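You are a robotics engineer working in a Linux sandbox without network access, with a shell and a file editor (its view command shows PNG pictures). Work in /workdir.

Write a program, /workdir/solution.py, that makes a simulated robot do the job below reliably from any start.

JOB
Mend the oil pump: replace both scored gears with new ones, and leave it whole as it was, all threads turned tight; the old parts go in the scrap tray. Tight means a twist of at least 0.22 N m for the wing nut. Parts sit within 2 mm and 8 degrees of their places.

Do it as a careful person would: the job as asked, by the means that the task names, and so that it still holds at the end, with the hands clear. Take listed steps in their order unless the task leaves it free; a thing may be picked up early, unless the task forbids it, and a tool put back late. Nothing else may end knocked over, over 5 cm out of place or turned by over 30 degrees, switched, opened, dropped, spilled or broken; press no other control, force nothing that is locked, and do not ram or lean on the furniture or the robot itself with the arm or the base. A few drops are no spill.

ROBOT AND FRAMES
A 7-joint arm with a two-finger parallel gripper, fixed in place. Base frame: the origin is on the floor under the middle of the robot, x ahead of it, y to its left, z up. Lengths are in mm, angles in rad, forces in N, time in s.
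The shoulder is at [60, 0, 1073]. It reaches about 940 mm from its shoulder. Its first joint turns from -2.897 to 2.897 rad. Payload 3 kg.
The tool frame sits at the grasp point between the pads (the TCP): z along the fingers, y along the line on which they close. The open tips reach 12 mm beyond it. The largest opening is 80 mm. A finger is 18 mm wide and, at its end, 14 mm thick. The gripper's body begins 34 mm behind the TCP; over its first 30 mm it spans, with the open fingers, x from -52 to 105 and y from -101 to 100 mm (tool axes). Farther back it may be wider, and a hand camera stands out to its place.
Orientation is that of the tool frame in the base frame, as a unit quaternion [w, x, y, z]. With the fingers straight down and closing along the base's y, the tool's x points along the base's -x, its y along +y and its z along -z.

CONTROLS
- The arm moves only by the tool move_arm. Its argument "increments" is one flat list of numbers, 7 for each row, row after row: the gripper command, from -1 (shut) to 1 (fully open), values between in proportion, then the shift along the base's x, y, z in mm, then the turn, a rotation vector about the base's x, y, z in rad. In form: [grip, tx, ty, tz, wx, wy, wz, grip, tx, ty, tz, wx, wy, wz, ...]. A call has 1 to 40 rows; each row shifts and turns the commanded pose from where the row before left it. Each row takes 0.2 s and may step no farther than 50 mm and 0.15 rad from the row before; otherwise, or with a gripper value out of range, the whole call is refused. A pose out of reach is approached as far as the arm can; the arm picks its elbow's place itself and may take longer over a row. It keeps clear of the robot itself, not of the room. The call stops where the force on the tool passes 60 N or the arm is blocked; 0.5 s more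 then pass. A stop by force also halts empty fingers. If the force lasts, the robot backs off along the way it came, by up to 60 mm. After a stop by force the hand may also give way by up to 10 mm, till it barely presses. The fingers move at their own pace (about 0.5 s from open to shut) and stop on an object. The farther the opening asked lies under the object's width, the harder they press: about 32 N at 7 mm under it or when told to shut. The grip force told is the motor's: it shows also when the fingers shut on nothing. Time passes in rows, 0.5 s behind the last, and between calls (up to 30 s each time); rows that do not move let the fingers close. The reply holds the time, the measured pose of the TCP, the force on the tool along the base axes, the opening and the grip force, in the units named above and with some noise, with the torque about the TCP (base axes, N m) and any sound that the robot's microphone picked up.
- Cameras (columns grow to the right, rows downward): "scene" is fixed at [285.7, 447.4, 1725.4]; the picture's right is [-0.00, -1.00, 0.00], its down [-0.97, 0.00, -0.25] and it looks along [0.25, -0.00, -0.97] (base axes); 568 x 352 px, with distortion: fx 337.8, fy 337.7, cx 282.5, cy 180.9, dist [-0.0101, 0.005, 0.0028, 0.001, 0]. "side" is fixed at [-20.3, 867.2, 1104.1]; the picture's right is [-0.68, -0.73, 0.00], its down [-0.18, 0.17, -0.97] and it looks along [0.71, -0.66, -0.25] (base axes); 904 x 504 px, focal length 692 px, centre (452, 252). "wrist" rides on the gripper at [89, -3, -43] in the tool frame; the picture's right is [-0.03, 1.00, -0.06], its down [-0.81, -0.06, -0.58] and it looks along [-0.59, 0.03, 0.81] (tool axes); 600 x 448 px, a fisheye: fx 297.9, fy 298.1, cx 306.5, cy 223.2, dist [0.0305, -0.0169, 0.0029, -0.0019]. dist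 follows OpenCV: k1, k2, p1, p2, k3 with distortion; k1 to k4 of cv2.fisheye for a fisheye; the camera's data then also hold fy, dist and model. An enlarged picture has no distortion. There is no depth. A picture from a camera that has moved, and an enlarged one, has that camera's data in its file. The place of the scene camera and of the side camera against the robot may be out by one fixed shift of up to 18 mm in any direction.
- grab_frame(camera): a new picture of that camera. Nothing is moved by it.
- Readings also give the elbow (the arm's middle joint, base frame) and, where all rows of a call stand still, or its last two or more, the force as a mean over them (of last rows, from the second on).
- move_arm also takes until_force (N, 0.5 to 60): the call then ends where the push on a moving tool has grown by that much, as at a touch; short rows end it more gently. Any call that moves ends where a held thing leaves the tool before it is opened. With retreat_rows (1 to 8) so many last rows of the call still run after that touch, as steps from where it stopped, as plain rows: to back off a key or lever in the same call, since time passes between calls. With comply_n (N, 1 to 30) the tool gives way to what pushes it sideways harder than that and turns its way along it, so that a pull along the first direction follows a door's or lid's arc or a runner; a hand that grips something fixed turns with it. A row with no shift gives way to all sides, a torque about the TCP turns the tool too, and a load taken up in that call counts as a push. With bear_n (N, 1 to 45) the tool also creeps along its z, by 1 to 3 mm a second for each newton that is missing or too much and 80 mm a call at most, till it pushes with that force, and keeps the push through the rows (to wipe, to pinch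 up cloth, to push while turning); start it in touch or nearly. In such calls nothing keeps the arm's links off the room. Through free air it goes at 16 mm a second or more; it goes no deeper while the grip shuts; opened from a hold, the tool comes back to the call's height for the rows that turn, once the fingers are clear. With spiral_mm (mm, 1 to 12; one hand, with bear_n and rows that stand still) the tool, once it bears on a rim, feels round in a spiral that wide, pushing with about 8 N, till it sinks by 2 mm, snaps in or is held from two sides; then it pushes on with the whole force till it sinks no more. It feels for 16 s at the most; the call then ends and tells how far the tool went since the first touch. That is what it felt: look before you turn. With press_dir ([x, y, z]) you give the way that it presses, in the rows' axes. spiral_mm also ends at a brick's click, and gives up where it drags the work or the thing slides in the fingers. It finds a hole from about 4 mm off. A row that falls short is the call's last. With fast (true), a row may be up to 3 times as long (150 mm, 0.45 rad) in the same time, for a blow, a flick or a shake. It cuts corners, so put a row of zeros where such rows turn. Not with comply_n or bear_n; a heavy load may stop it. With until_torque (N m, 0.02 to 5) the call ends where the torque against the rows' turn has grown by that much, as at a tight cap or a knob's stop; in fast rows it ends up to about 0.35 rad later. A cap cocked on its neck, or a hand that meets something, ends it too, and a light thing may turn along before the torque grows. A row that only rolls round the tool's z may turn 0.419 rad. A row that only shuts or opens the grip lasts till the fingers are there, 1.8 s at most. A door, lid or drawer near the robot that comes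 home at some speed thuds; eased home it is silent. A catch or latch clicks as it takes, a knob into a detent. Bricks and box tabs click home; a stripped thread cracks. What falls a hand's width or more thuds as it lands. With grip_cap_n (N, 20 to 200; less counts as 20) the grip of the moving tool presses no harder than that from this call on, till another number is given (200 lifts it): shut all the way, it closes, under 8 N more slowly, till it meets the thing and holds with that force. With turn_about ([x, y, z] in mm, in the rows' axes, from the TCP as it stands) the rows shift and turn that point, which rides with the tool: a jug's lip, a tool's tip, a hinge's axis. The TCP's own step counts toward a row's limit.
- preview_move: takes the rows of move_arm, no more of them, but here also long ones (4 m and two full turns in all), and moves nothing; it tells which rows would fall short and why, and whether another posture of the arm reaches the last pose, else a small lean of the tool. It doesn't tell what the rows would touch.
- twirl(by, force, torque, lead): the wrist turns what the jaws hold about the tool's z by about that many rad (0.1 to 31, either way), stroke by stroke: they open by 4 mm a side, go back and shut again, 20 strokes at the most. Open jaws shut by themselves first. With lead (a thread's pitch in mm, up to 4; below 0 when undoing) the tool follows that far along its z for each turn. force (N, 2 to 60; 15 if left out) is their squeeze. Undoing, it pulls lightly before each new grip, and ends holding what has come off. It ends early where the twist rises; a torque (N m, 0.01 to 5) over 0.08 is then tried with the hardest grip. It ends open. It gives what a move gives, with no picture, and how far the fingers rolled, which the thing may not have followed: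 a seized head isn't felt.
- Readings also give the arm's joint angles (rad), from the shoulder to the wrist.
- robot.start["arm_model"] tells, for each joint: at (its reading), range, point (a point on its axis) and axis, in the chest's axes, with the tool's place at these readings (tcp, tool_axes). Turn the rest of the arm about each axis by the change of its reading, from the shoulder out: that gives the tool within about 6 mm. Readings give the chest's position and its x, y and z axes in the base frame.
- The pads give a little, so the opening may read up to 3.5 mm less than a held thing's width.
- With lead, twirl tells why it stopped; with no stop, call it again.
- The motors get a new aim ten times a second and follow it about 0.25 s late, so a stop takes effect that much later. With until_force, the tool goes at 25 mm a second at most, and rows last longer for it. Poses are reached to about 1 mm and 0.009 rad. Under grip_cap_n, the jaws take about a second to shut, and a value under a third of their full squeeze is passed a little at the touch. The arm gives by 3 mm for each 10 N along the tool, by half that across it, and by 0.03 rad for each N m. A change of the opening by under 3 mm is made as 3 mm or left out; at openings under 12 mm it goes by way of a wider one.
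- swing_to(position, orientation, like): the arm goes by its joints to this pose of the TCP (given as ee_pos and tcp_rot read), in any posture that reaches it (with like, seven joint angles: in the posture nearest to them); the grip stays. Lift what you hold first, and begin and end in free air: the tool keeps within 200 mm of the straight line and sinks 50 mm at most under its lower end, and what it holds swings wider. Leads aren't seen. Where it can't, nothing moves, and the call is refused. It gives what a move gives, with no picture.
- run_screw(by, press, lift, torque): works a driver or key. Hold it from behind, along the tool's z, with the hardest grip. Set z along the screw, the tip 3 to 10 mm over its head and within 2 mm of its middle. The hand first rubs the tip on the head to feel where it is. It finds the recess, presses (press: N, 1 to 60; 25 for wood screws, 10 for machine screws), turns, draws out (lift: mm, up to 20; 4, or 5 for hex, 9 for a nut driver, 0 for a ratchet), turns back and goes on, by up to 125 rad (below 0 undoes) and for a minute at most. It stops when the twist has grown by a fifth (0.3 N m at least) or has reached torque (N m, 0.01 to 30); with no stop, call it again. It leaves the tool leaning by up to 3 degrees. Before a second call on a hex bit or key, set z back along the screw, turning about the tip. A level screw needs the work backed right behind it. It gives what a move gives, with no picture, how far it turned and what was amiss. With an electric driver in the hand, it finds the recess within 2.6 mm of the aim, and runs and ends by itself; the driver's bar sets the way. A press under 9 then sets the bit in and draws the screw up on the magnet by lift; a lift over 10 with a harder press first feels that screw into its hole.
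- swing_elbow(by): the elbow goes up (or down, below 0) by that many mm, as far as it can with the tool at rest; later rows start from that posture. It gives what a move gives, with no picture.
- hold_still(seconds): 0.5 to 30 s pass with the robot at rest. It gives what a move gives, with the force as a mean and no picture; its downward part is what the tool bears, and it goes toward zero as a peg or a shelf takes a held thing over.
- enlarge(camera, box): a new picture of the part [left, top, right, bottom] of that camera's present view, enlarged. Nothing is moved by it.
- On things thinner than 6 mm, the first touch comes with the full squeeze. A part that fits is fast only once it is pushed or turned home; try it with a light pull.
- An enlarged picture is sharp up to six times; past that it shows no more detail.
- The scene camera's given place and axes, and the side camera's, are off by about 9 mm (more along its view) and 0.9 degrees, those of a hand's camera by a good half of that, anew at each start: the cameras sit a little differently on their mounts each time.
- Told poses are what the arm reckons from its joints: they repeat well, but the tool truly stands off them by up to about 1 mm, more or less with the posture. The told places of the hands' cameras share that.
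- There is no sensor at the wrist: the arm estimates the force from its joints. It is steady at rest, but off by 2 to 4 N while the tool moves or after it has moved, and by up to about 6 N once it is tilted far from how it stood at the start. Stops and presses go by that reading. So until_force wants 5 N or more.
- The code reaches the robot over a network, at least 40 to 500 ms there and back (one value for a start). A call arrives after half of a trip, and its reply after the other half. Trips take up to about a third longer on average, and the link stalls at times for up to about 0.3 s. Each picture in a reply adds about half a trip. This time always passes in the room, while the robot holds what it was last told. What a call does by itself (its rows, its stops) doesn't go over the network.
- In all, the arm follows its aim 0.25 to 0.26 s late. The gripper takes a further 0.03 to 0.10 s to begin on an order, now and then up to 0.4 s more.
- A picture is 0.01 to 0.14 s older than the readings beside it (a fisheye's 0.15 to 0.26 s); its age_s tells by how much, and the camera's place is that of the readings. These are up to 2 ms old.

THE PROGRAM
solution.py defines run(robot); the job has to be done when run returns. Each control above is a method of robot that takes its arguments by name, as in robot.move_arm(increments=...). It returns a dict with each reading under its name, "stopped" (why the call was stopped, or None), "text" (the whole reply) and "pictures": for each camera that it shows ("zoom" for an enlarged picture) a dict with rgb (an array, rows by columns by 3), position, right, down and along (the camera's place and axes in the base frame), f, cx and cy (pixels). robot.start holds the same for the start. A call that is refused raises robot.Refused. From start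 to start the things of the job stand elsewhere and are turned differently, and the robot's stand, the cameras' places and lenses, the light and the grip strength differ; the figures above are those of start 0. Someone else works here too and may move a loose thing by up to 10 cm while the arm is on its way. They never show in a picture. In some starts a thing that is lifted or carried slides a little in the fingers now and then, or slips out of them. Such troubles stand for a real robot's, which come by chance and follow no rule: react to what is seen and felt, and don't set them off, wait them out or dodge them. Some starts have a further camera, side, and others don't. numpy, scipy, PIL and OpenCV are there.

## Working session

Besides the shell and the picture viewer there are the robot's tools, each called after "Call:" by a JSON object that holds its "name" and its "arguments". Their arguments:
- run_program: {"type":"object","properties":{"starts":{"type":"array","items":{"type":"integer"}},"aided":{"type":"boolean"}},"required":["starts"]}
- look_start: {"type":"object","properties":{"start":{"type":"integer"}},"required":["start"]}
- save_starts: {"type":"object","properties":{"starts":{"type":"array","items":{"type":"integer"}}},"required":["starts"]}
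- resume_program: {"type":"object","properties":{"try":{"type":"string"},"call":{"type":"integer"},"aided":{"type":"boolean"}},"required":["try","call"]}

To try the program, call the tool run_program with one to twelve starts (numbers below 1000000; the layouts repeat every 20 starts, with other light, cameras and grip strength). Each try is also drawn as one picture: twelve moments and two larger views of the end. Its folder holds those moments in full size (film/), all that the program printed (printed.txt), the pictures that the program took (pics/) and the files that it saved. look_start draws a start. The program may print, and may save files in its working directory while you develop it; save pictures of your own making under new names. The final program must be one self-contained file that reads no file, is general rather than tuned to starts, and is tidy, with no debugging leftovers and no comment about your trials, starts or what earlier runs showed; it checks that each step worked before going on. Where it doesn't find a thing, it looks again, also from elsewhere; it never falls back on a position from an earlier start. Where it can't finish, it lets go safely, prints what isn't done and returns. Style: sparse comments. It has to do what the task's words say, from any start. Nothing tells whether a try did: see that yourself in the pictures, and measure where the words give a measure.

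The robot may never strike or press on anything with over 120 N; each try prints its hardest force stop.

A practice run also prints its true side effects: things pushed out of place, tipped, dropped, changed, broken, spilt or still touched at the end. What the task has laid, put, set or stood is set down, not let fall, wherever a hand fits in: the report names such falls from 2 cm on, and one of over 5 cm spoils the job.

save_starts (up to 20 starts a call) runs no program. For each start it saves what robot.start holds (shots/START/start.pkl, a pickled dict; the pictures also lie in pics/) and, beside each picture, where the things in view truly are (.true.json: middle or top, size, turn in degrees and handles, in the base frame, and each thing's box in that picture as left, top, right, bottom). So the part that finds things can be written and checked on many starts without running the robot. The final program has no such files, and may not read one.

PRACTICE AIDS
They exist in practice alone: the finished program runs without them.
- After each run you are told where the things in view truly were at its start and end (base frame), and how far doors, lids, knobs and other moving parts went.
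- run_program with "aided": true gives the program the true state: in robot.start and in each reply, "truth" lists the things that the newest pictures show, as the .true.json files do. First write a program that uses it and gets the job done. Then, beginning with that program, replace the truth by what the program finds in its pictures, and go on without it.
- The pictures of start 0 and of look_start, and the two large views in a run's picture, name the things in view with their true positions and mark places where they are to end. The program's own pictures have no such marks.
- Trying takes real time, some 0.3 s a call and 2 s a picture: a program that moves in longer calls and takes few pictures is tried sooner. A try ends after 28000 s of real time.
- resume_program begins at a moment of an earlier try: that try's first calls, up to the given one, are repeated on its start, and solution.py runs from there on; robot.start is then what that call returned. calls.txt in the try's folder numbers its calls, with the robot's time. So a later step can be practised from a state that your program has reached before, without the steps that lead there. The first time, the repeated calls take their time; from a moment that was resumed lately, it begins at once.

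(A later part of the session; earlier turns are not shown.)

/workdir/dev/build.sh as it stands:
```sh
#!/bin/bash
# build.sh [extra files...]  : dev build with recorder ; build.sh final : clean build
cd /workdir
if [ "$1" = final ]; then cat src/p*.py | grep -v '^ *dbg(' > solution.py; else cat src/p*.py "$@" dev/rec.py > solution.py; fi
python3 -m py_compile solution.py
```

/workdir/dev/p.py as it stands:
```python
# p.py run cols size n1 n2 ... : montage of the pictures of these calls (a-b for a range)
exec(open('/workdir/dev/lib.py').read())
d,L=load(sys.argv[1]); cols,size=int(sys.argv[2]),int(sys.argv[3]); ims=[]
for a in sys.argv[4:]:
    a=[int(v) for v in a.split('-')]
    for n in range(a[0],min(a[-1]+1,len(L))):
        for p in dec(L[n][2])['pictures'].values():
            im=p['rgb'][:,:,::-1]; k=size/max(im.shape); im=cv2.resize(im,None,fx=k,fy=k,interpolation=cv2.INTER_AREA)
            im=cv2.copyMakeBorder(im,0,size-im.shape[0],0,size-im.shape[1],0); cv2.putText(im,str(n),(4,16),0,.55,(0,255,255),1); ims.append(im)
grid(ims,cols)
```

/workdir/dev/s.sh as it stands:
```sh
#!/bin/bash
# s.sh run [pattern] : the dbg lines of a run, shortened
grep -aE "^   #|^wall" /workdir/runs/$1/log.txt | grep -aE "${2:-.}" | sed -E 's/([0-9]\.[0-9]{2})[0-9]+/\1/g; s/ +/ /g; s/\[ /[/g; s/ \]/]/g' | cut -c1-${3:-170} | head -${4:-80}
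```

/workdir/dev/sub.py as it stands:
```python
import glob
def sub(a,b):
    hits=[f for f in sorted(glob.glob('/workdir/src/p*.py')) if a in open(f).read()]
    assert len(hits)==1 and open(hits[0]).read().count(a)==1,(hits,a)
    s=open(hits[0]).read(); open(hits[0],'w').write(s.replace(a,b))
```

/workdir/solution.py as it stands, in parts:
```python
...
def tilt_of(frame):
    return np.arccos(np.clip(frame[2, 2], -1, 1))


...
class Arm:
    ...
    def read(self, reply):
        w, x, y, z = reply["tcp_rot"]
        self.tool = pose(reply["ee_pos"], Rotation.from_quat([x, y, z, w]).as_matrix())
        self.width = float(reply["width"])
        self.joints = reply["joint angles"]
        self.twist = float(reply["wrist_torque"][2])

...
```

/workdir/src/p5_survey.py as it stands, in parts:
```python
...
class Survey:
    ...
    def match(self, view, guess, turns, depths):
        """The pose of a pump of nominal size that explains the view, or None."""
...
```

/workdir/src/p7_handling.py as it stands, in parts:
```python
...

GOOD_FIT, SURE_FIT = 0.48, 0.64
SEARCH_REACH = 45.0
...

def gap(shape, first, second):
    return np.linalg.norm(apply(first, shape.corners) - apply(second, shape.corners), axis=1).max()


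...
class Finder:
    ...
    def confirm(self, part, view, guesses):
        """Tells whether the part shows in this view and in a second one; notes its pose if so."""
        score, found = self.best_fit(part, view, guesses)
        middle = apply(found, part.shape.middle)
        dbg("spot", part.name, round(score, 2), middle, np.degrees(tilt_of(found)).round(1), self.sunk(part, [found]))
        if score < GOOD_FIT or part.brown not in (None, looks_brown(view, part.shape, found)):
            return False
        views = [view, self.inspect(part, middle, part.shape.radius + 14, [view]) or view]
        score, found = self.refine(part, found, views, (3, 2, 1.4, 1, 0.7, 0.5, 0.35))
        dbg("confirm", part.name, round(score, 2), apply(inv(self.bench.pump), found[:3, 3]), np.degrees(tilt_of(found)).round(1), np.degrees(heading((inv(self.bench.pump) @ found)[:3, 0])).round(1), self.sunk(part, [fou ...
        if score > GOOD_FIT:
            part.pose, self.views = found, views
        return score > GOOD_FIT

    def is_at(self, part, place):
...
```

```bash
cd /workdir; cp -r src bak/src028; python3 dev/sum.py 028 | grep -v -E ':spot|:in hand.* 0\.[678]' | cut -c1-150 | sed -E "s/\['wall.*\] he//"; dev/s.sh 028_start403 'laying scored|tray' 90 40 | tail -9 | head -6; grep -a -E 'touch_down|release' runs/028_start403/log.txt | grep -a scrap | cut -c1-150
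```

```text
== 028_start400  0.3 twist 0.57/0.70 0.62/0.68 0.57/0.71 | ins n1.0 n1.0 c-0.0 w-1.8 w-2.3 w-1.8 | med 0.80 0.80 0.75
== 028_start401  0.5 twist 0.62/0.77 0.66/0.81 0.60/0.65 | ins n0.7 n0.9 c-0.0 w0.2 w0.3 w0.5 | med 0.76 0.75 0.72
     377:confirm scored gear 0.51
     450:MISHAP the new gear is no longer where it was
== 028_start402  0.1 twist 0.57/0.69 0.56/0.79 0.58/0.83 | ins n19.4 n0.6 n1.5 c0.7 w-0.5 w-0.1 w0.0 | med 0.76 0.78 0.75
     517:travel<carry<insert<fit_gear<a ['heard: thud', 'stopped in row 15: the held thing left the tool; the commanded pose is no
     517:MISHAP the new gear slipped out of the fingers
== 028_start403  0.4 twist 0.76/0.92 0.74/0.92 0.68/0.98 | ins n1.2 n0.9 c-0.2 w6.7 w-1.1 w-0.8 w-0.9 | med 0.75 0.75 0.71
== 028_start404  0.3 twist 0.61/0.82 0.59/0.83 0.60/0.83 | ins n0.9 n0.8 c-0.1 w0.6 w0.8 w0.6 | med 0.81 0.81 0.80
     526:MISHAP the cover is no longer where it was
== 028_start405  -0.1 twist 0.68/0.87 0.73/0.89 0.64/0.76 | ins n0.7 n0.9 c0.1 w-1.3 w-1.3 w-1.1 | med 0.79 0.77 0.72
     227:travel<carry<set_down<park<tak ['heard: thud', 'stopped in row 19: the held thing left the tool; the commanded pose is no
     227:MISHAP the wing nut slipped out of the fingers
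== 028_start406  0.2 twist 0.71/1.12 0.73/0.86 0.56/0.75 | ins n0.8 n1.4 c0.5 w1.0 w1.4 w0.9 | med 0.73 0.73 0.67
     454:travel<hover<find_tray<scrap_g ['heard: thud', 'stopped in row 9: the held thing left the tool; the commanded pose is now
     454:MISHAP the scored gear slipped out of the fingers
== 028_start407  0.4 twist 0.61/0.93 0.75/1.02 0.57/0.85 | ins n20.0 n1.1 n1.0 c-0.3 w-0.4 w-0.8 w-1.1 | med 0.82 0.82 0.79
== 028_start408  0.4 twist 0.60/0.73 0.55/0.71 0.63/0.62 | ins n0.9 n0.3 c0.0 w0.4 w1.1 w1.3 | med 0.77 0.77 0.70
== 028_start409  0.5 twist 0.67/0.75 0.67/0.71 0.62/0.75 | ins n0.8 n1.2 c-0.0 w0.4 w1.1 w0.6 | med 0.78 0.79 0.74
== 028_start410  0.9 twist 0.55/0.72 0.65/0.84 0.56/0.77 | ins n0.8 n0.9 c-0.2 w0.7 w0.7 w0.5 | med 0.82 0.82 0.79
== 028_start411  0.2 twist 0.62/0.78 0.66/0.78 0.69/0.86 | ins n0.5 n0.5 c-0.3 w-1.8 w-2.0 w-1.8 | med 0.71 0.70 0.68
     300:confirm scored gear 0.57
     315:in hand scored gear 0.59 [ 0.2 0.25 -0.1 ] [ 0.03 -0.66 -0.13]
     349:in hand scored gear 0.53 [ 0. 0.05 -0.2 ] [-0.06 -0.54 -0.55]
     410:MISHAP the new gear is no longer where it was
 # tray [884.13 226.06 746.61] (167.99, 121.99) -42.39
 # STEP put scored gear 2 in the scrap tray 386
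 # tray [884.13 226.06 746.61] (167.99, 121.99) -42.39
 # laying scored gear 41.0 41.0 0.87 0.95
 # tray [884.8 226.8 746.61] (124.0, 168.0) 47.60
 # STEP see that scored gear 1 is still in the tray 893
375 t642 move move<touch_down<set_down<scrap_gear<attempt<work p[850.5,229.7,792.4] F[0.8,0.5,1.4] Tz-0.02 w11.3 q7 0.211 {'until_force': 10} 
376 t644 move move<touch_down<set_down<scrap_gear<attempt<work p[851.2,230.2,791.2] F[-0.3,0.5,3.0] Tz-0.08 w11.3 q7 0.216 {'until_force': 7} ['stoppe
377 t645 move grip<release<set_down<scrap_gear<attempt<work p[850.3,229.6,791.0] F[-0.7,1.0,2.8] Tz-0.05 w21.1 q7 0.211  
378 t647 move move<release<set_down<scrap_gear<attempt<work p[830.6,230.5,815.8] F[-0.1,0.8,1.7] Tz-0.13 w21.1 q7 0.216  
411 t698 move move<touch_down<set_down<scrap_gear<attempt<work p[893.8,175.3,794.6] F[0.8,1.3,0.2] Tz0.03 w11.0 q7 -1.34 {'until_force': 10} 
412 t700 move move<touch_down<set_down<scrap_gear<attempt<work p[894.5,175.0,791.1] F[1.6,0.9,2.1] Tz0.02 w11.0 q7 -1.354 {'until_force': 7} ['stopped
413 t701 move grip<release<set_down<scrap_gear<attempt<work p[893.3,175.1,790.9] F[1.6,1.5,1.5] Tz-0.04 w21.1 q7 -1.347  
414 t703 move move<release<set_down<scrap_gear<attempt<work p[878.7,161.1,815.3] F[1.4,1.1,1.0] Tz-0.05 w21.1 q7 -1.372  
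```

```bash
cd /workdir && cat > /tmp/m.py <<'E'
import glob,re,numpy as np
rows=[]
for d in sorted(glob.glob('/workdir/runs/02[458]_*')+glob.glob('/workdir/runs/01[567]_*')):
    n=0; who=''; step=''
    for l in open(d+'/log.txt',errors='ignore'):
        if re.match(r'\d+ t',l): n=int(l.split()[0]); who=l
        if 'STEP' in l: step=l.split('STEP')[1].strip()[:14]
        m=re.match(r'   # (spot|confirm) (wing nut|cover|new gear|scored gear) ([01]\.\d+)(.*)',l)
        if m and 'is_at' in who and float(m[3])>0.3: rows.append((float(m[3]),d[-12:],n,m[1],m[2],step,' '.join(m[4].split())[:34]))
rows.sort(); print(len(rows))
for r in rows[:14]: print(*r)
E
python3 /tmp/m.py; python3 dev/p.py 028_start401 2 300 374 377; cp v/a.png v/b.png; python3 dev/p.py 028_start411 2 300 300 349; python3 -c "
import cv2,numpy as np; cv2.imwrite('v/a.png',np.hstack([cv2.imread('v/b.png'),cv2.imread('v/a.png')]))"
```

```text
3100
0.49 025_start321 393 confirm cover take off the c [-116.34 61.4 18.29] 0.5 -58.4 [0.
0.49 025_start321 420 confirm cover take off the c [-116.31 61.32 17.66] 0.3 -58.3 [0
0.49 025_start321 437 confirm cover take off the c [-116.29 61.31 18.02] 0.4 -58.4 [0
0.51 025_start321 447 confirm cover take off the c [-116.27 61.28 18.16] 0.2 -58.4 [0
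0.51 028_start401 377 confirm scored gear put scored gea [-17.94 0.22 28.41] 0.1 35.8 [0.07
0.52 025_start321 390 spot cover take off the c [709.47 460.83 769.84] 0.2 [0.]
0.52 025_start321 400 spot cover take off the c [709.62 460.81 768.88] 0.5 [0.01]
0.52 025_start321 403 confirm cover take off the c [-116.61 61.47 17.3 ] 0.3 -58.4 [0
0.52 025_start321 444 spot cover take off the c [709.92 460.63 769.44] 0.5 [0.]
0.53 025_start306 728 confirm new gear fit new gear 2 [17.4 0. 27.63] 0.2 161.2 [0.07]
0.53 025_start321 417 spot cover take off the c [709.36 460.53 769.54] 0.2 [0.]
0.53 025_start321 434 spot cover take off the c [709.4 460.73 769.5 ] 0.2 [0.]
0.53 028_start411 365 spot new gear fit new gear 1 [521.57 225.18 777.99] 0.5 [0.]
0.53 s/015_start0 305 confirm scored gear put scored gea [-17.84 0.63 28.26] 0.5 0.3
```

View /workdir/v/a.png

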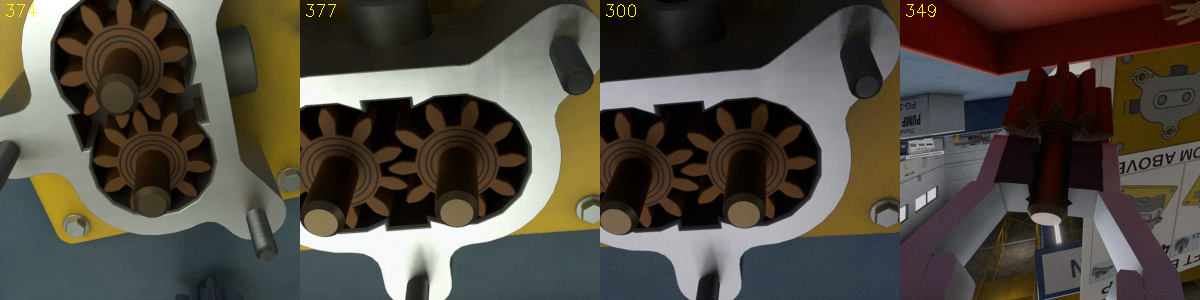

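```bash
cd /workdir && cat runs/02[458]_*/log.txt runs/01[567]_*/log.txt | grep -a '~fit refine<pick_up' | awk '$3==1{print $5}' | sort -n | awk '{a[NR]=$1} END{print NR; for(i=1;i<=40;i++) printf "%s ",a[i]; print ""}'; dev/s.sh 028_start407 'insert new|in hand new|confirm new' 120 12 | tail -9 | head -6; dev/s.sh 028_start402 'insert new|in hand new|confirm new' 120 30 | grep -B3 -A3 'gear 19'
```

```text
530
0.03 0.04 0.06 0.06 0.06 0.06 0.07 0.07 0.07 0.07 0.07 0.45 0.45 0.48 0.48 0.49 0.49 0.61 0.62 0.63 0.63 0.63 0.63 0.63 0.63 0.64 0.64 0.64 0.64 0.64 0.64 0.65 0.65 0.65 0.65 0.66 0.66 0.66 0.66 0.66 
 # in hand new gear 1 0.81 [-0.13 0.31 -0.37] [-0.24 0.06 0.52]
 # insert new gear 20.04
 # in hand new gear 1 0.8 [0.1 -0.24 -0.55] [0.19 -0.47 0.31]
 # insert new gear 1.09
 # confirm new gear 0.74 [-17.5 -0.1 28.22] 0.1 -72.2 [0.07]
 # confirm new gear 0.81 [-11.08 -122.95 0.74] 0.1 82.5 [0.]
 # confirm new gear 0.74 [-247.47 176.81 0.36] 0.0 39.3 [0.]
 # confirm new gear 0.76 [-324.69 -51.02 0.7] 0.1 114.4 [0.]
 # in hand new gear 1 0.78 [-0.68 0.47 -0.96] [-0.22 0.68 -0.16]
 # insert new gear 19.35
 # in hand new gear 1 0.78 [0.26 -0.17 0.36] [-0. 0.2 -0.03]
 # insert new gear 0.58
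 # confirm new gear 0.72 [-16.62 -0.05 26.47] 0.1 71.7 [0.07]
```

```bash
cd /workdir && grep -c FAIR_FIT src/p7_handling.py; cat > /tmp/e.py <<'E'
exec(open('/workdir/dev/sub.py').read())
sub("GOOD_FIT, SURE_FIT = 0.48, 0.64","FAIR_FIT, GOOD_FIT, SURE_FIT = 0.4, 0.48, 0.64")
sub('''def gap(shape, first, second):
''','''def convincing(score, found, part):
    """In its seat a part lies partly in shadow, so fewer of its edges need to show there."""
    seated = np.linalg.norm((found - part.seat)[:3, 3]) < 3 and tilt_of(found) < 0.1
    return score > (FAIR_FIT if seated else GOOD_FIT)


def gap(shape, first, second):
''')
sub("        if score < GOOD_FIT or part.brown not in","        if not convincing(score, found, part) or part.brown not in")
sub('''        if score > GOOD_FIT:
            part.pose, self.views = found, views
        return score > GOOD_FIT
''','''        if not convincing(score, found, part):
            return False
        part.pose, self.views = found, views
        return True
''')
E
python3 /tmp/e.py; dev/build.sh final && python3 dev/lint.py && cp -r src bak/src029 && cp solution.py bak/solution029.py; grep -c -E 'dbg|_Rec' solution.py; tail -58 solution.py
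```

```text
0
[] 1815
0
        if nut in self.tight:
            if nut.over_seat() < SEATED:
                return True
            self.tight.remove(nut)
            self.threads.undo(nut)
        elif nut.over_seat() < stud - 3:
            self.threads.tighten(nut)
            self.tight.add(nut)
            return False
        else:
            self.hand.pick_up(nut, 10)
        self.hand.insert(raised(nut.seat, stud / 2), stud / 2, stud / 2 - 4)
        return False

    def work(self):
        while self.todo:
            _, step, *arguments = self.todo[0]
            self.attempt(step, arguments)
            self.todo.pop(0)

    def attempt(self, step, arguments):
        mishaps = []
        for _ in range(14):
            try:
                if self.pilot and self.pilot.held:
                    self.hand.park()
                self.arm.raise_elbow()
                if step(*arguments):
                    return
            except Exception as mishap:
                print(f"Setback: {mishap}.")
                mishaps.append(str(mishap))
                if mishaps.count(str(mishap)) > 3:
                    break
        raise Trouble(mishaps[-1] if mishaps else "it does not come out right")

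    def withdraw(self):
        """Sets down what is still held and lifts the hand clear."""
        arm = self.arm
        if self.pilot is None:
            return
        if self.pilot.held:
            try:
                self.hand.park()
            except (Trouble, self.robot.Refused):
                arm.shift((self.bench.level + FINGER_TIP - arm.tool[2, 3]) * UP, pace=3, until_force=8)
                arm.grip(arm.width + 10)
        arm.shift(max(self.bench.level + 220 - arm.tool[2, 3], 0) * UP, pace=20)


def run(robot):
    job = Job(robot)
    try:
        job.work()
        print("The pump is mended.")
    except Trouble as trouble:
        print(f"Stopped: {trouble}. Not done: " + "; ".join(name for name, *_ in job.todo) + ".")
    job.withdraw()
```

```bash
cd /workdir && cmp solution.py bak/solution029.py && wc -l solution.py && python dev/lint.py | tail -5; ls
```

```text
1814 solution.py
[] 1815
__pycache__
bak
dev
pics
runs
shots
solution.py
src
start0
v
```

Call:
{"name": "run_program", "arguments": {"starts": [412,413,414,415,416,417,418,419,420,421,422,423]}}

```text
start 412: the program ran to its end; ended at 1572 s after 857 calls; force stops 0; side effects: none; picture: runs/029_start412/film.png
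truly, at the start (base frame, mm): new gear middle [486.0, -154.0, 763.0], turned -174.0 degrees; new gear middle [606.0, -52.0, 763.0], turned -116.0 degrees; pump cover middle [616.0, -182.0, 807.0], turned -87.0 degrees; wing nut middle [576.0, -137.0, 811.0], turned -87.0 degrees; wing nut middle [581.0, -231.0, 813.0], turned 86.0 degrees; wing nut middle [654.0, -180.0, 811.0], turned -87.0 degrees; scored gear middle [609.0, -165.0, 790.0], turned -87.0 degrees; scored gear middle [611.0, -200.0, 790.0], turned -69.0 degrees; scrap tray top [649.0, -469.0, 738.0], turned -95.0 degrees
truly, at the end (base frame, mm): new gear middle [611.0, -200.0, 790.0], turned 111.0 degrees; new gear middle [609.0, -165.0, 790.0], turned -123.0 degrees; pump cover middle [617.0, -182.0, 807.0], turned -87.0 degrees; wing nut middle [576.0, -137.0, 811.0], turned -61.0 degrees; wing nut middle [581.0, -231.0, 811.0], turned -75.0 degrees; wing nut middle [654.0, -180.0, 811.0], turned -79.0 degrees; scored gear middle [639.0, -449.0, 768.0], turned -156.0 degrees; scored gear middle [627.0, -502.0, 768.0], turned -90.0 degrees; scrap tray top [649.0, -469.0, 738.0], turned -95.0 degrees; scrap tray middle [649.0, -469.0, 752.0], turned -95.0 degrees; leaflet middle [848.0, -303.0, 868.0], turned -84.0 degrees
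Setback: the scored gear slipped out of the fingers.
The pump is mended.

start 413: the program ran to its end; ended at 1324 s after 900 calls; force stops 0; side effects: none; picture: runs/029_start413/film.png
truly, at the start (base frame, mm): new gear middle [256.0, 686.0, 755.0], turned 47.0 degrees; new gear middle [506.0, 543.0, 765.0], turned 70.0 degrees; pump cover middle [541.0, 403.0, 810.0], turned -40.0 degrees; wing nut middle [478.0, 404.0, 816.0], turned 95.0 degrees; wing nut middle [553.0, 341.0, 815.0], turned -107.0 degrees; wing nut middle [566.0, 433.0, 815.0], turned -90.0 degrees; scored gear middle [523.0, 409.0, 792.0], turned -40.0 degrees; scored gear middle [550.0, 386.0, 792.0], turned -22.0 degrees; scrap tray top [739.0, 241.0, 739.0], turned -26.0 degrees
truly, at the end (base frame, mm): new gear middle [523.0, 409.0, 792.0], turned -112.0 degrees; new gear middle [550.0, 386.0, 792.0], turned 122.0 degrees; pump cover middle [541.0, 403.0, 810.0], turned -40.0 degrees; wing nut middle [478.0, 404.0, 814.0], turned -34.0 degrees; wing nut middle [553.0, 341.0, 814.0], turned -47.0 degrees; wing nut middle [566.0, 433.0, 814.0], turned -52.0 degrees; scored gear middle [707.0, 242.0, 769.0], turned -96.0 degrees; scored gear middle [772.0, 235.0, 769.0], turned -36.0 degrees; scrap tray top [739.0, 241.0, 739.0], turned -26.0 degrees; scrap tray middle [739.0, 241.0, 752.0], turned -26.0 degrees
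The pump is mended.

start 414: the program ran to its end; ended at 1879 s after 1015 calls; force stops 0; side effects: none; picture: runs/029_start414/film.png
truly, at the start (base frame, mm): new gear middle [507.0, 478.0, 772.0], turned -65.0 degrees; new gear middle [431.0, 653.0, 772.0], turned -5.0 degrees; pump cover middle [651.0, 435.0, 814.0], turned -48.0 degrees; wing nut middle [592.0, 445.0, 820.0], turned -160.0 degrees; wing nut middle [654.0, 375.0, 820.0], turned -98.0 degrees; wing nut middle [679.0, 460.0, 818.0], turned -48.0 degrees; scored gear middle [635.0, 443.0, 798.0], turned -48.0 degrees; scored gear middle [657.0, 418.0, 798.0], turned -30.0 degrees; scrap tray top [854.0, 223.0, 747.0], turned -45.0 degrees
truly, at the end (base frame, mm): new gear middle [658.0, 418.0, 798.0], turned 6.0 degrees; new gear middle [635.0, 444.0, 798.0], turned -49.0 degrees; pump cover middle [651.0, 435.0, 814.0], turned -49.0 degrees; wing nut middle [592.0, 445.0, 818.0], turned -61.0 degrees; wing nut middle [654.0, 375.0, 818.0], turned -58.0 degrees; wing nut middle [679.0, 460.0, 818.0], turned -56.0 degrees; scored gear middle [825.0, 233.0, 771.0], turned -164.0 degrees; scored gear middle [889.0, 216.0, 771.0], turned -45.0 degrees; scrap tray top [854.0, 223.0, 747.0], turned -45.0 degrees; scrap tray middle [854.0, 223.0, 760.0], turned -45.0 degrees
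Setback: the wing nut is no longer where it was.
The pump is mended.

start 415: the program ran to its end; ended at 1647 s after 967 calls; force stops 0; side effects: none; picture: runs/029_start415/film.png
truly, at the start (base frame, mm): new gear middle [483.0, 655.0, 768.0], turned 143.0 degrees; new gear middle [632.0, 505.0, 780.0], turned -55.0 degrees; pump cover middle [605.0, 377.0, 824.0], turned -45.0 degrees; wing nut middle [544.0, 383.0, 830.0], turned 21.0 degrees; wing nut middle [613.0, 315.0, 828.0], turned -45.0 degrees; wing nut middle [633.0, 404.0, 830.0], turned 114.0 degrees; scrap tray top [809.0, 231.0, 754.0], turned -44.0 degrees
truly, at the end (base frame, mm): new gear middle [588.0, 384.0, 807.0], turned 135.0 degrees; new gear middle [613.0, 359.0, 807.0], turned -26.0 degrees; pump cover middle [606.0, 376.0, 824.0], turned -45.0 degrees; wing nut middle [544.0, 383.0, 828.0], turned -177.0 degrees; wing nut middle [613.0, 315.0, 828.0], turned 176.0 degrees; wing nut middle [633.0, 404.0, 828.0], turned -180.0 degrees; scored gear middle [779.0, 251.0, 784.0], turned -111.0 degrees; scored gear middle [824.0, 205.0, 784.0], turned -36.0 degrees; scrap tray top [809.0, 231.0, 754.0], turned -44.0 degrees; scrap tray middle [809.0, 231.0, 768.0], turned -44.0 degrees; leaflet middle [842.0, 548.0, 875.0], turned -50.0 degrees
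The pump is mended.

start 416: the program ran to its end; ended at 1184 s after 831 calls; force stops 0; side effects: none; picture: runs/029_start416/film.png
truly, at the start (base frame, mm): new gear middle [733.0, 1.0, 775.0], turned -99.0 degrees; new gear middle [499.0, -84.0, 775.0], turned -134.0 degrees; pump cover middle [613.0, -197.0, 818.0], turned -87.0 degrees; wing nut middle [573.0, -152.0, 824.0], turned 131.0 degrees; wing nut middle [578.0, -245.0, 823.0], turned -29.0 degrees; wing nut middle [650.0, -195.0, 822.0], turned -87.0 degrees; scored gear middle [605.0, -180.0, 801.0], turned -87.0 degrees; scored gear middle [607.0, -214.0, 801.0], turned -69.0 degrees; scrap tray top [650.0, -482.0, 751.0], turned -73.0 degrees
truly, at the end (base frame, mm): new gear middle [606.0, -180.0, 801.0], turned -123.0 degrees; new gear middle [607.0, -214.0, 801.0], turned 147.0 degrees; pump cover middle [613.0, -197.0, 818.0], turned -87.0 degrees; wing nut middle [573.0, -152.0, 822.0], turned 144.0 degrees; wing nut middle [578.0, -245.0, 822.0], turned -39.0 degrees; wing nut middle [650.0, -195.0, 822.0], turned 136.0 degrees; scored gear middle [631.0, -461.0, 779.0], turned -51.0 degrees; scored gear middle [641.0, -518.0, 779.0], turned -90.0 degrees; scrap tray top [651.0, -483.0, 751.0], turned -73.0 degrees; scrap tray middle [651.0, -483.0, 764.0], turned -73.0 degrees; leaflet middle [881.0, -271.0, 875.0], turned -91.0 degrees
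The pump is mended.

start 417: the program ran to its end; ended at 1517 s after 919 calls; force stops 0; side effects: none; picture: runs/029_start417/film.png
truly, at the start (base frame, mm): new gear middle [360.0, 527.0, 772.0], turned -79.0 degrees; new gear middle [380.0, 821.0, 772.0], turned 10.0 degrees; pump cover middle [541.0, 517.0, 817.0], turned -42.0 degrees; wing nut middle [478.0, 520.0, 824.0], turned -106.0 degrees; wing nut middle [551.0, 454.0, 822.0], turned -42.0 degrees; wing nut middle [567.0, 546.0, 822.0], turned -42.0 degrees; scrap tray top [736.0, 345.0, 746.0], turned -49.0 degrees
truly, at the end (base frame, mm): new gear middle [523.0, 524.0, 800.0], turned -114.0 degrees; new gear middle [550.0, 500.0, 800.0], turned 48.0 degrees; pump cover middle [542.0, 517.0, 817.0], turned -42.0 degrees; wing nut middle [478.0, 520.0, 822.0], turned 178.0 degrees; wing nut middle [551.0, 454.0, 822.0], turned -39.0 degrees; wing nut middle [567.0, 546.0, 822.0], turned -9.0 degrees; scored gear middle [714.0, 352.0, 777.0], turned -81.0 degrees; scored gear middle [746.0, 302.0, 777.0], turned -51.0 degrees; scrap tray top [736.0, 345.0, 746.0], turned -49.0 degrees; scrap tray middle [736.0, 345.0, 761.0], turned -49.0 degrees; leaflet middle [678.0, 727.0, 879.0], turned -38.0 degrees
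Setback: the wing nut slipped out of the fingers.
Setback: the wing nut slipped out of the fingers.
The pump is mended.

start 418: the program ran to its end; ended at 1547 s after 959 calls; force stops 0; side effects: none; picture: runs/029_start418/film.png
truly, at the start (base frame, mm): new gear middle [520.0, 292.0, 767.0], turned 65.0 degrees; new gear middle [334.0, 639.0, 767.0], turned 126.0 degrees; pump cover middle [615.0, 362.0, 810.0], turned -46.0 degrees; wing nut middle [555.0, 370.0, 817.0], turned -141.0 degrees; wing nut middle [620.0, 302.0, 814.0], turned -46.0 degrees; wing nut middle [642.0, 388.0, 814.0], turned -46.0 degrees; scored gear middle [598.0, 370.0, 794.0], turned -46.0 degrees; scored gear middle [622.0, 345.0, 794.0], turned -28.0 degrees; scrap tray top [800.0, 179.0, 742.0], turned -48.0 degrees
truly, at the end (base frame, mm): new gear middle [622.0, 345.0, 794.0], turned 116.0 degrees; new gear middle [598.0, 370.0, 794.0], turned 98.0 degrees; pump cover middle [615.0, 362.0, 810.0], turned -47.0 degrees; wing nut middle [555.0, 370.0, 814.0], turned -70.0 degrees; wing nut middle [620.0, 302.0, 814.0], turned -90.0 degrees; wing nut middle [642.0, 388.0, 814.0], turned -77.0 degrees; scored gear middle [770.0, 198.0, 771.0], turned -111.0 degrees; scored gear middle [815.0, 151.0, 771.0], turned -36.0 degrees; scrap tray top [800.0, 179.0, 742.0], turned -48.0 degrees; scrap tray middle [800.0, 179.0, 757.0], turned -48.0 degrees; leaflet middle [724.0, 544.0, 873.0], turned -39.0 degrees
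The pump is mended.

start 419: the program ran to its end; ended at 1496 s after 904 calls; force stops 0; side effects: none; picture: runs/029_start419/film.png
truly, at the start (base frame, mm): new gear middle [236.0, 493.0, 765.0], turned -143.0 degrees; new gear middle [562.0, 512.0, 765.0], turned 10.0 degrees; pump cover middle [510.0, 368.0, 808.0], turned -39.0 degrees; wing nut middle [450.0, 368.0, 813.0], turned -39.0 degrees; wing nut middle [524.0, 309.0, 813.0], turned 125.0 degrees; wing nut middle [534.0, 398.0, 814.0], turned 52.0 degrees; scored gear middle [493.0, 374.0, 792.0], turned -39.0 degrees; scored gear middle [520.0, 352.0, 792.0], turned -21.0 degrees; scrap tray top [721.0, 224.0, 740.0], turned -27.0 degrees; scrap tray middle [721.0, 224.0, 754.0], turned -27.0 degrees
truly, at the end (base frame, mm): new gear middle [493.0, 374.0, 792.0], turned 177.0 degrees; new gear middle [520.0, 353.0, 792.0], turned 52.0 degrees; pump cover middle [511.0, 369.0, 808.0], turned -39.0 degrees; wing nut middle [450.0, 368.0, 813.0], turned 155.0 degrees; wing nut middle [524.0, 309.0, 813.0], turned -32.0 degrees; wing nut middle [534.0, 398.0, 813.0], turned -26.0 degrees; scored gear middle [687.0, 233.0, 769.0], turned -96.0 degrees; scored gear middle [747.0, 203.0, 769.0], turned -36.0 degrees; scrap tray top [721.0, 224.0, 740.0], turned -27.0 degrees; scrap tray middle [721.0, 224.0, 754.0], turned -27.0 degrees; leaflet middle [752.0, 572.0, 877.0], turned -39.0 degrees
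The pump is mended.

start 420: the program ran to its end; ended at 1416 s after 840 calls; force stops 0; side effects: none; picture: runs/029_start420/film.png
truly, at the start (base frame, mm): new gear middle [400.0, 470.0, 771.0], turned 60.0 degrees; new gear middle [555.0, 468.0, 760.0], turned -134.0 degrees; pump cover middle [619.0, 347.0, 816.0], turned -49.0 degrees; wing nut middle [557.0, 358.0, 821.0], turned -49.0 degrees; wing nut middle [622.0, 283.0, 821.0], turned 151.0 degrees; wing nut middle [649.0, 373.0, 822.0], turned 23.0 degrees; scored gear middle [602.0, 356.0, 798.0], turned -49.0 degrees; scored gear middle [626.0, 328.0, 798.0], turned -31.0 degrees; scrap tray top [810.0, 146.0, 744.0], turned -65.0 degrees
truly, at the end (base frame, mm): new gear middle [626.0, 329.0, 798.0], turned 76.0 degrees; new gear middle [602.0, 356.0, 798.0], turned -13.0 degrees; pump cover middle [620.0, 347.0, 816.0], turned -49.0 degrees; wing nut middle [557.0, 358.0, 821.0], turned -159.0 degrees; wing nut middle [622.0, 283.0, 821.0], turned -164.0 degrees; wing nut middle [649.0, 373.0, 821.0], turned -162.0 degrees; scored gear middle [789.0, 156.0, 775.0], turned -96.0 degrees; scored gear middle [807.0, 102.0, 775.0], turned -36.0 degrees; scrap tray top [810.0, 146.0, 744.0], turned -65.0 degrees; scrap tray middle [810.0, 146.0, 758.0], turned -65.0 degrees
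The pump is mended.

start 421: the program ran to its end; ended at 1378 s after 941 calls; force stops 0; side effects: none; picture: runs/029_start421/film.png
truly, at the start (base frame, mm): new gear middle [640.0, 444.0, 771.0], turned 7.0 degrees; new gear middle [554.0, 393.0, 771.0], turned 90.0 degrees; pump cover middle [737.0, 338.0, 815.0], turned -50.0 degrees; wing nut middle [675.0, 351.0, 820.0], turned -50.0 degrees; wing nut middle [738.0, 276.0, 821.0], turned 69.0 degrees; wing nut middle [767.0, 364.0, 820.0], turned -50.0 degrees; scored gear middle [720.0, 348.0, 798.0], turned -50.0 degrees; scored gear middle [743.0, 320.0, 798.0], turned -32.0 degrees; scrap tray top [925.0, 131.0, 744.0], turned -59.0 degrees
truly, at the end (base frame, mm): new gear middle [720.0, 348.0, 798.0], turned -14.0 degrees; new gear middle [743.0, 320.0, 798.0], turned 148.0 degrees; pump cover middle [737.0, 339.0, 815.0], turned -50.0 degrees; wing nut middle [675.0, 351.0, 820.0], turned -149.0 degrees; wing nut middle [738.0, 276.0, 820.0], turned -159.0 degrees; wing nut middle [767.0, 364.0, 820.0], turned -154.0 degrees; scored gear middle [900.0, 157.0, 770.0], turned -119.0 degrees; scored gear middle [938.0, 98.0, 770.0], turned -74.0 degrees; scrap tray top [925.0, 131.0, 744.0], turned -59.0 degrees; scrap tray middle [925.0, 131.0, 757.0], turned -59.0 degrees; leaflet middle [903.0, 506.0, 879.0], turned -55.0 degrees
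The pump is mended.

start 422: the program ran to its end; ended at 1550 s after 914 calls; force stops 0; side effects: none; picture: runs/029_start422/film.png
truly, at the start (base frame, mm): new gear middle [231.0, 548.0, 768.0], turned -177.0 degrees; new gear middle [435.0, 675.0, 768.0], turned 180.0 degrees; pump cover middle [518.0, 386.0, 810.0], turned -40.0 degrees; wing nut middle [459.0, 387.0, 815.0], turned -143.0 degrees; wing nut middle [531.0, 328.0, 814.0], turned -40.0 degrees; wing nut middle [542.0, 415.0, 815.0], turned -123.0 degrees; scored gear middle [501.0, 392.0, 794.0], turned -40.0 degrees; scored gear middle [527.0, 370.0, 794.0], turned -22.0 degrees; scrap tray top [721.0, 220.0, 743.0], turned -49.0 degrees
truly, at the end (base frame, mm): new gear middle [502.0, 392.0, 794.0], turned 140.0 degrees; new gear middle [528.0, 370.0, 794.0], turned -21.0 degrees; pump cover middle [519.0, 386.0, 810.0], turned -39.0 degrees; wing nut middle [459.0, 387.0, 814.0], turned -151.0 degrees; wing nut middle [531.0, 328.0, 814.0], turned -157.0 degrees; wing nut middle [542.0, 415.0, 814.0], turned -156.0 degrees; scored gear middle [693.0, 232.0, 771.0], turned -96.0 degrees; scored gear middle [750.0, 204.0, 771.0], turned -36.0 degrees; scrap tray top [721.0, 220.0, 743.0], turned -49.0 degrees; scrap tray middle [721.0, 220.0, 756.0], turned -49.0 degrees; leaflet middle [737.0, 586.0, 872.0], turned -28.0 degrees
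Setback: the new gear is no longer where it was.
The pump is mended.

start 423: the program ran to its end; ended at 1354 s after 870 calls; force stops 0; side effects: none; picture: runs/029_start423/film.png
truly, at the start (base frame, mm): new gear middle [433.0, 607.0, 776.0], turned 62.0 degrees; new gear middle [629.0, 562.0, 776.0], turned -4.0 degrees; pump cover middle [667.0, 415.0, 819.0], turned -42.0 degrees; wing nut middle [607.0, 419.0, 825.0], turned -16.0 degrees; wing nut middle [677.0, 356.0, 823.0], turned -42.0 degrees; wing nut middle [693.0, 443.0, 824.0], turned -42.0 degrees; scored gear middle [650.0, 422.0, 803.0], turned -42.0 degrees; scored gear middle [675.0, 399.0, 803.0], turned -24.0 degrees; scrap tray top [881.0, 225.0, 752.0], turned -44.0 degrees
truly, at the end (base frame, mm): new gear middle [650.0, 422.0, 803.0], turned 29.0 degrees; new gear middle [676.0, 399.0, 803.0], turned 49.0 degrees; pump cover middle [668.0, 415.0, 819.0], turned -43.0 degrees; wing nut middle [607.0, 419.0, 823.0], turned -40.0 degrees; wing nut middle [677.0, 356.0, 823.0], turned -36.0 degrees; wing nut middle [693.0, 443.0, 823.0], turned -33.0 degrees; scored gear middle [864.0, 230.0, 776.0], turned -119.0 degrees; scored gear middle [917.0, 202.0, 776.0], turned -60.0 degrees; scrap tray top [882.0, 225.0, 752.0], turned -44.0 degrees; scrap tray middle [882.0, 225.0, 766.0], turned -44.0 degrees; leaflet middle [918.0, 536.0, 878.0], turned -41.0 degrees
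The pump is mended.
```

View /workdir/runs/029_start412/film.png

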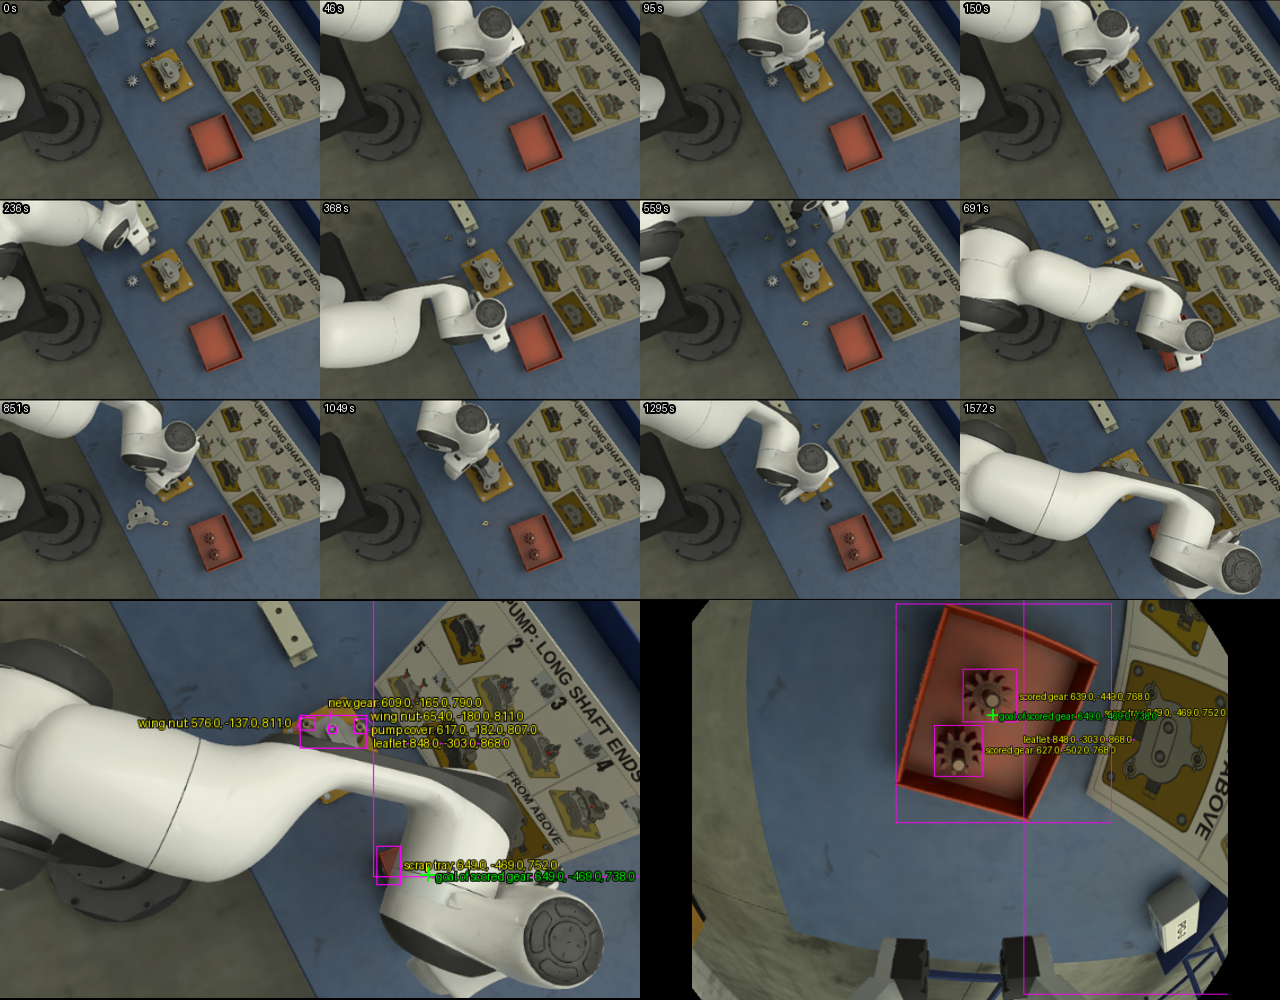

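View /workdir/runs/029_start417/film.png

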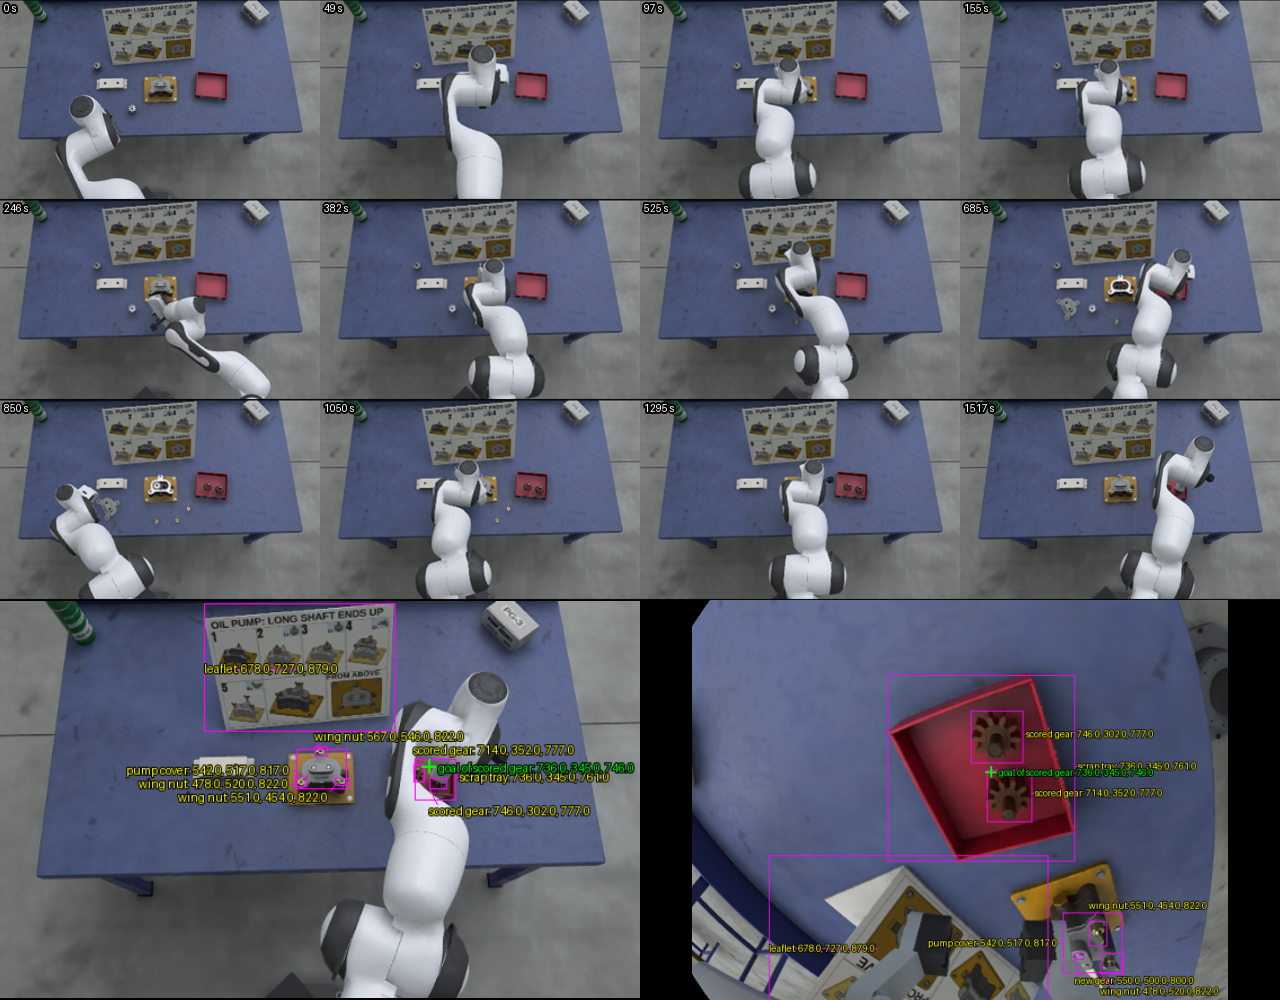

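```bash
cd /workdir && ls runs/029_start412 runs/029_start412/film && for d in runs/029_*; do echo $d; cat $d/printed.txt | head -5; done; tail -5 runs/029_start412/calls.txt
```

```text
runs/029_start412:
calls.txt
film
film.png
pics
printed.txt
solution.py

runs/029_start412/film:
00_0s.png
01_46s.png
02_95s.png
03_150s.png
04_236s.png
05_368s.png
06_559s.png
07_691s.png
08_851s.png
09_1049s.png
10_1295s.png
11_1572s.png
runs/029_start412
Setback: the scored gear slipped out of the fingers.
The pump is mended.
runs/029_start413
The pump is mended.
runs/029_start414
Setback: the wing nut is no longer where it was.
The pump is mended.
runs/029_start415
The pump is mended.
runs/029_start416
The pump is mended.
runs/029_start417
Setback: the wing nut slipped out of the fingers.
Setback: the wing nut slipped out of the fingers.
The pump is mended.
runs/029_start418
The pump is mended.
runs/029_start419
The pump is mended.
runs/029_start420
The pump is mended.
runs/029_start421
The pump is mended.
runs/029_start422
Setback: the new gear is no longer where it was.
The pump is mended.
runs/029_start423
The pump is mended.
853 1564.2 s enlarge
854 1565.2 s preview_move
855 1568.6 s move_arm
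856 1569.1 s enlarge
857 1571.4 s move_arm
```

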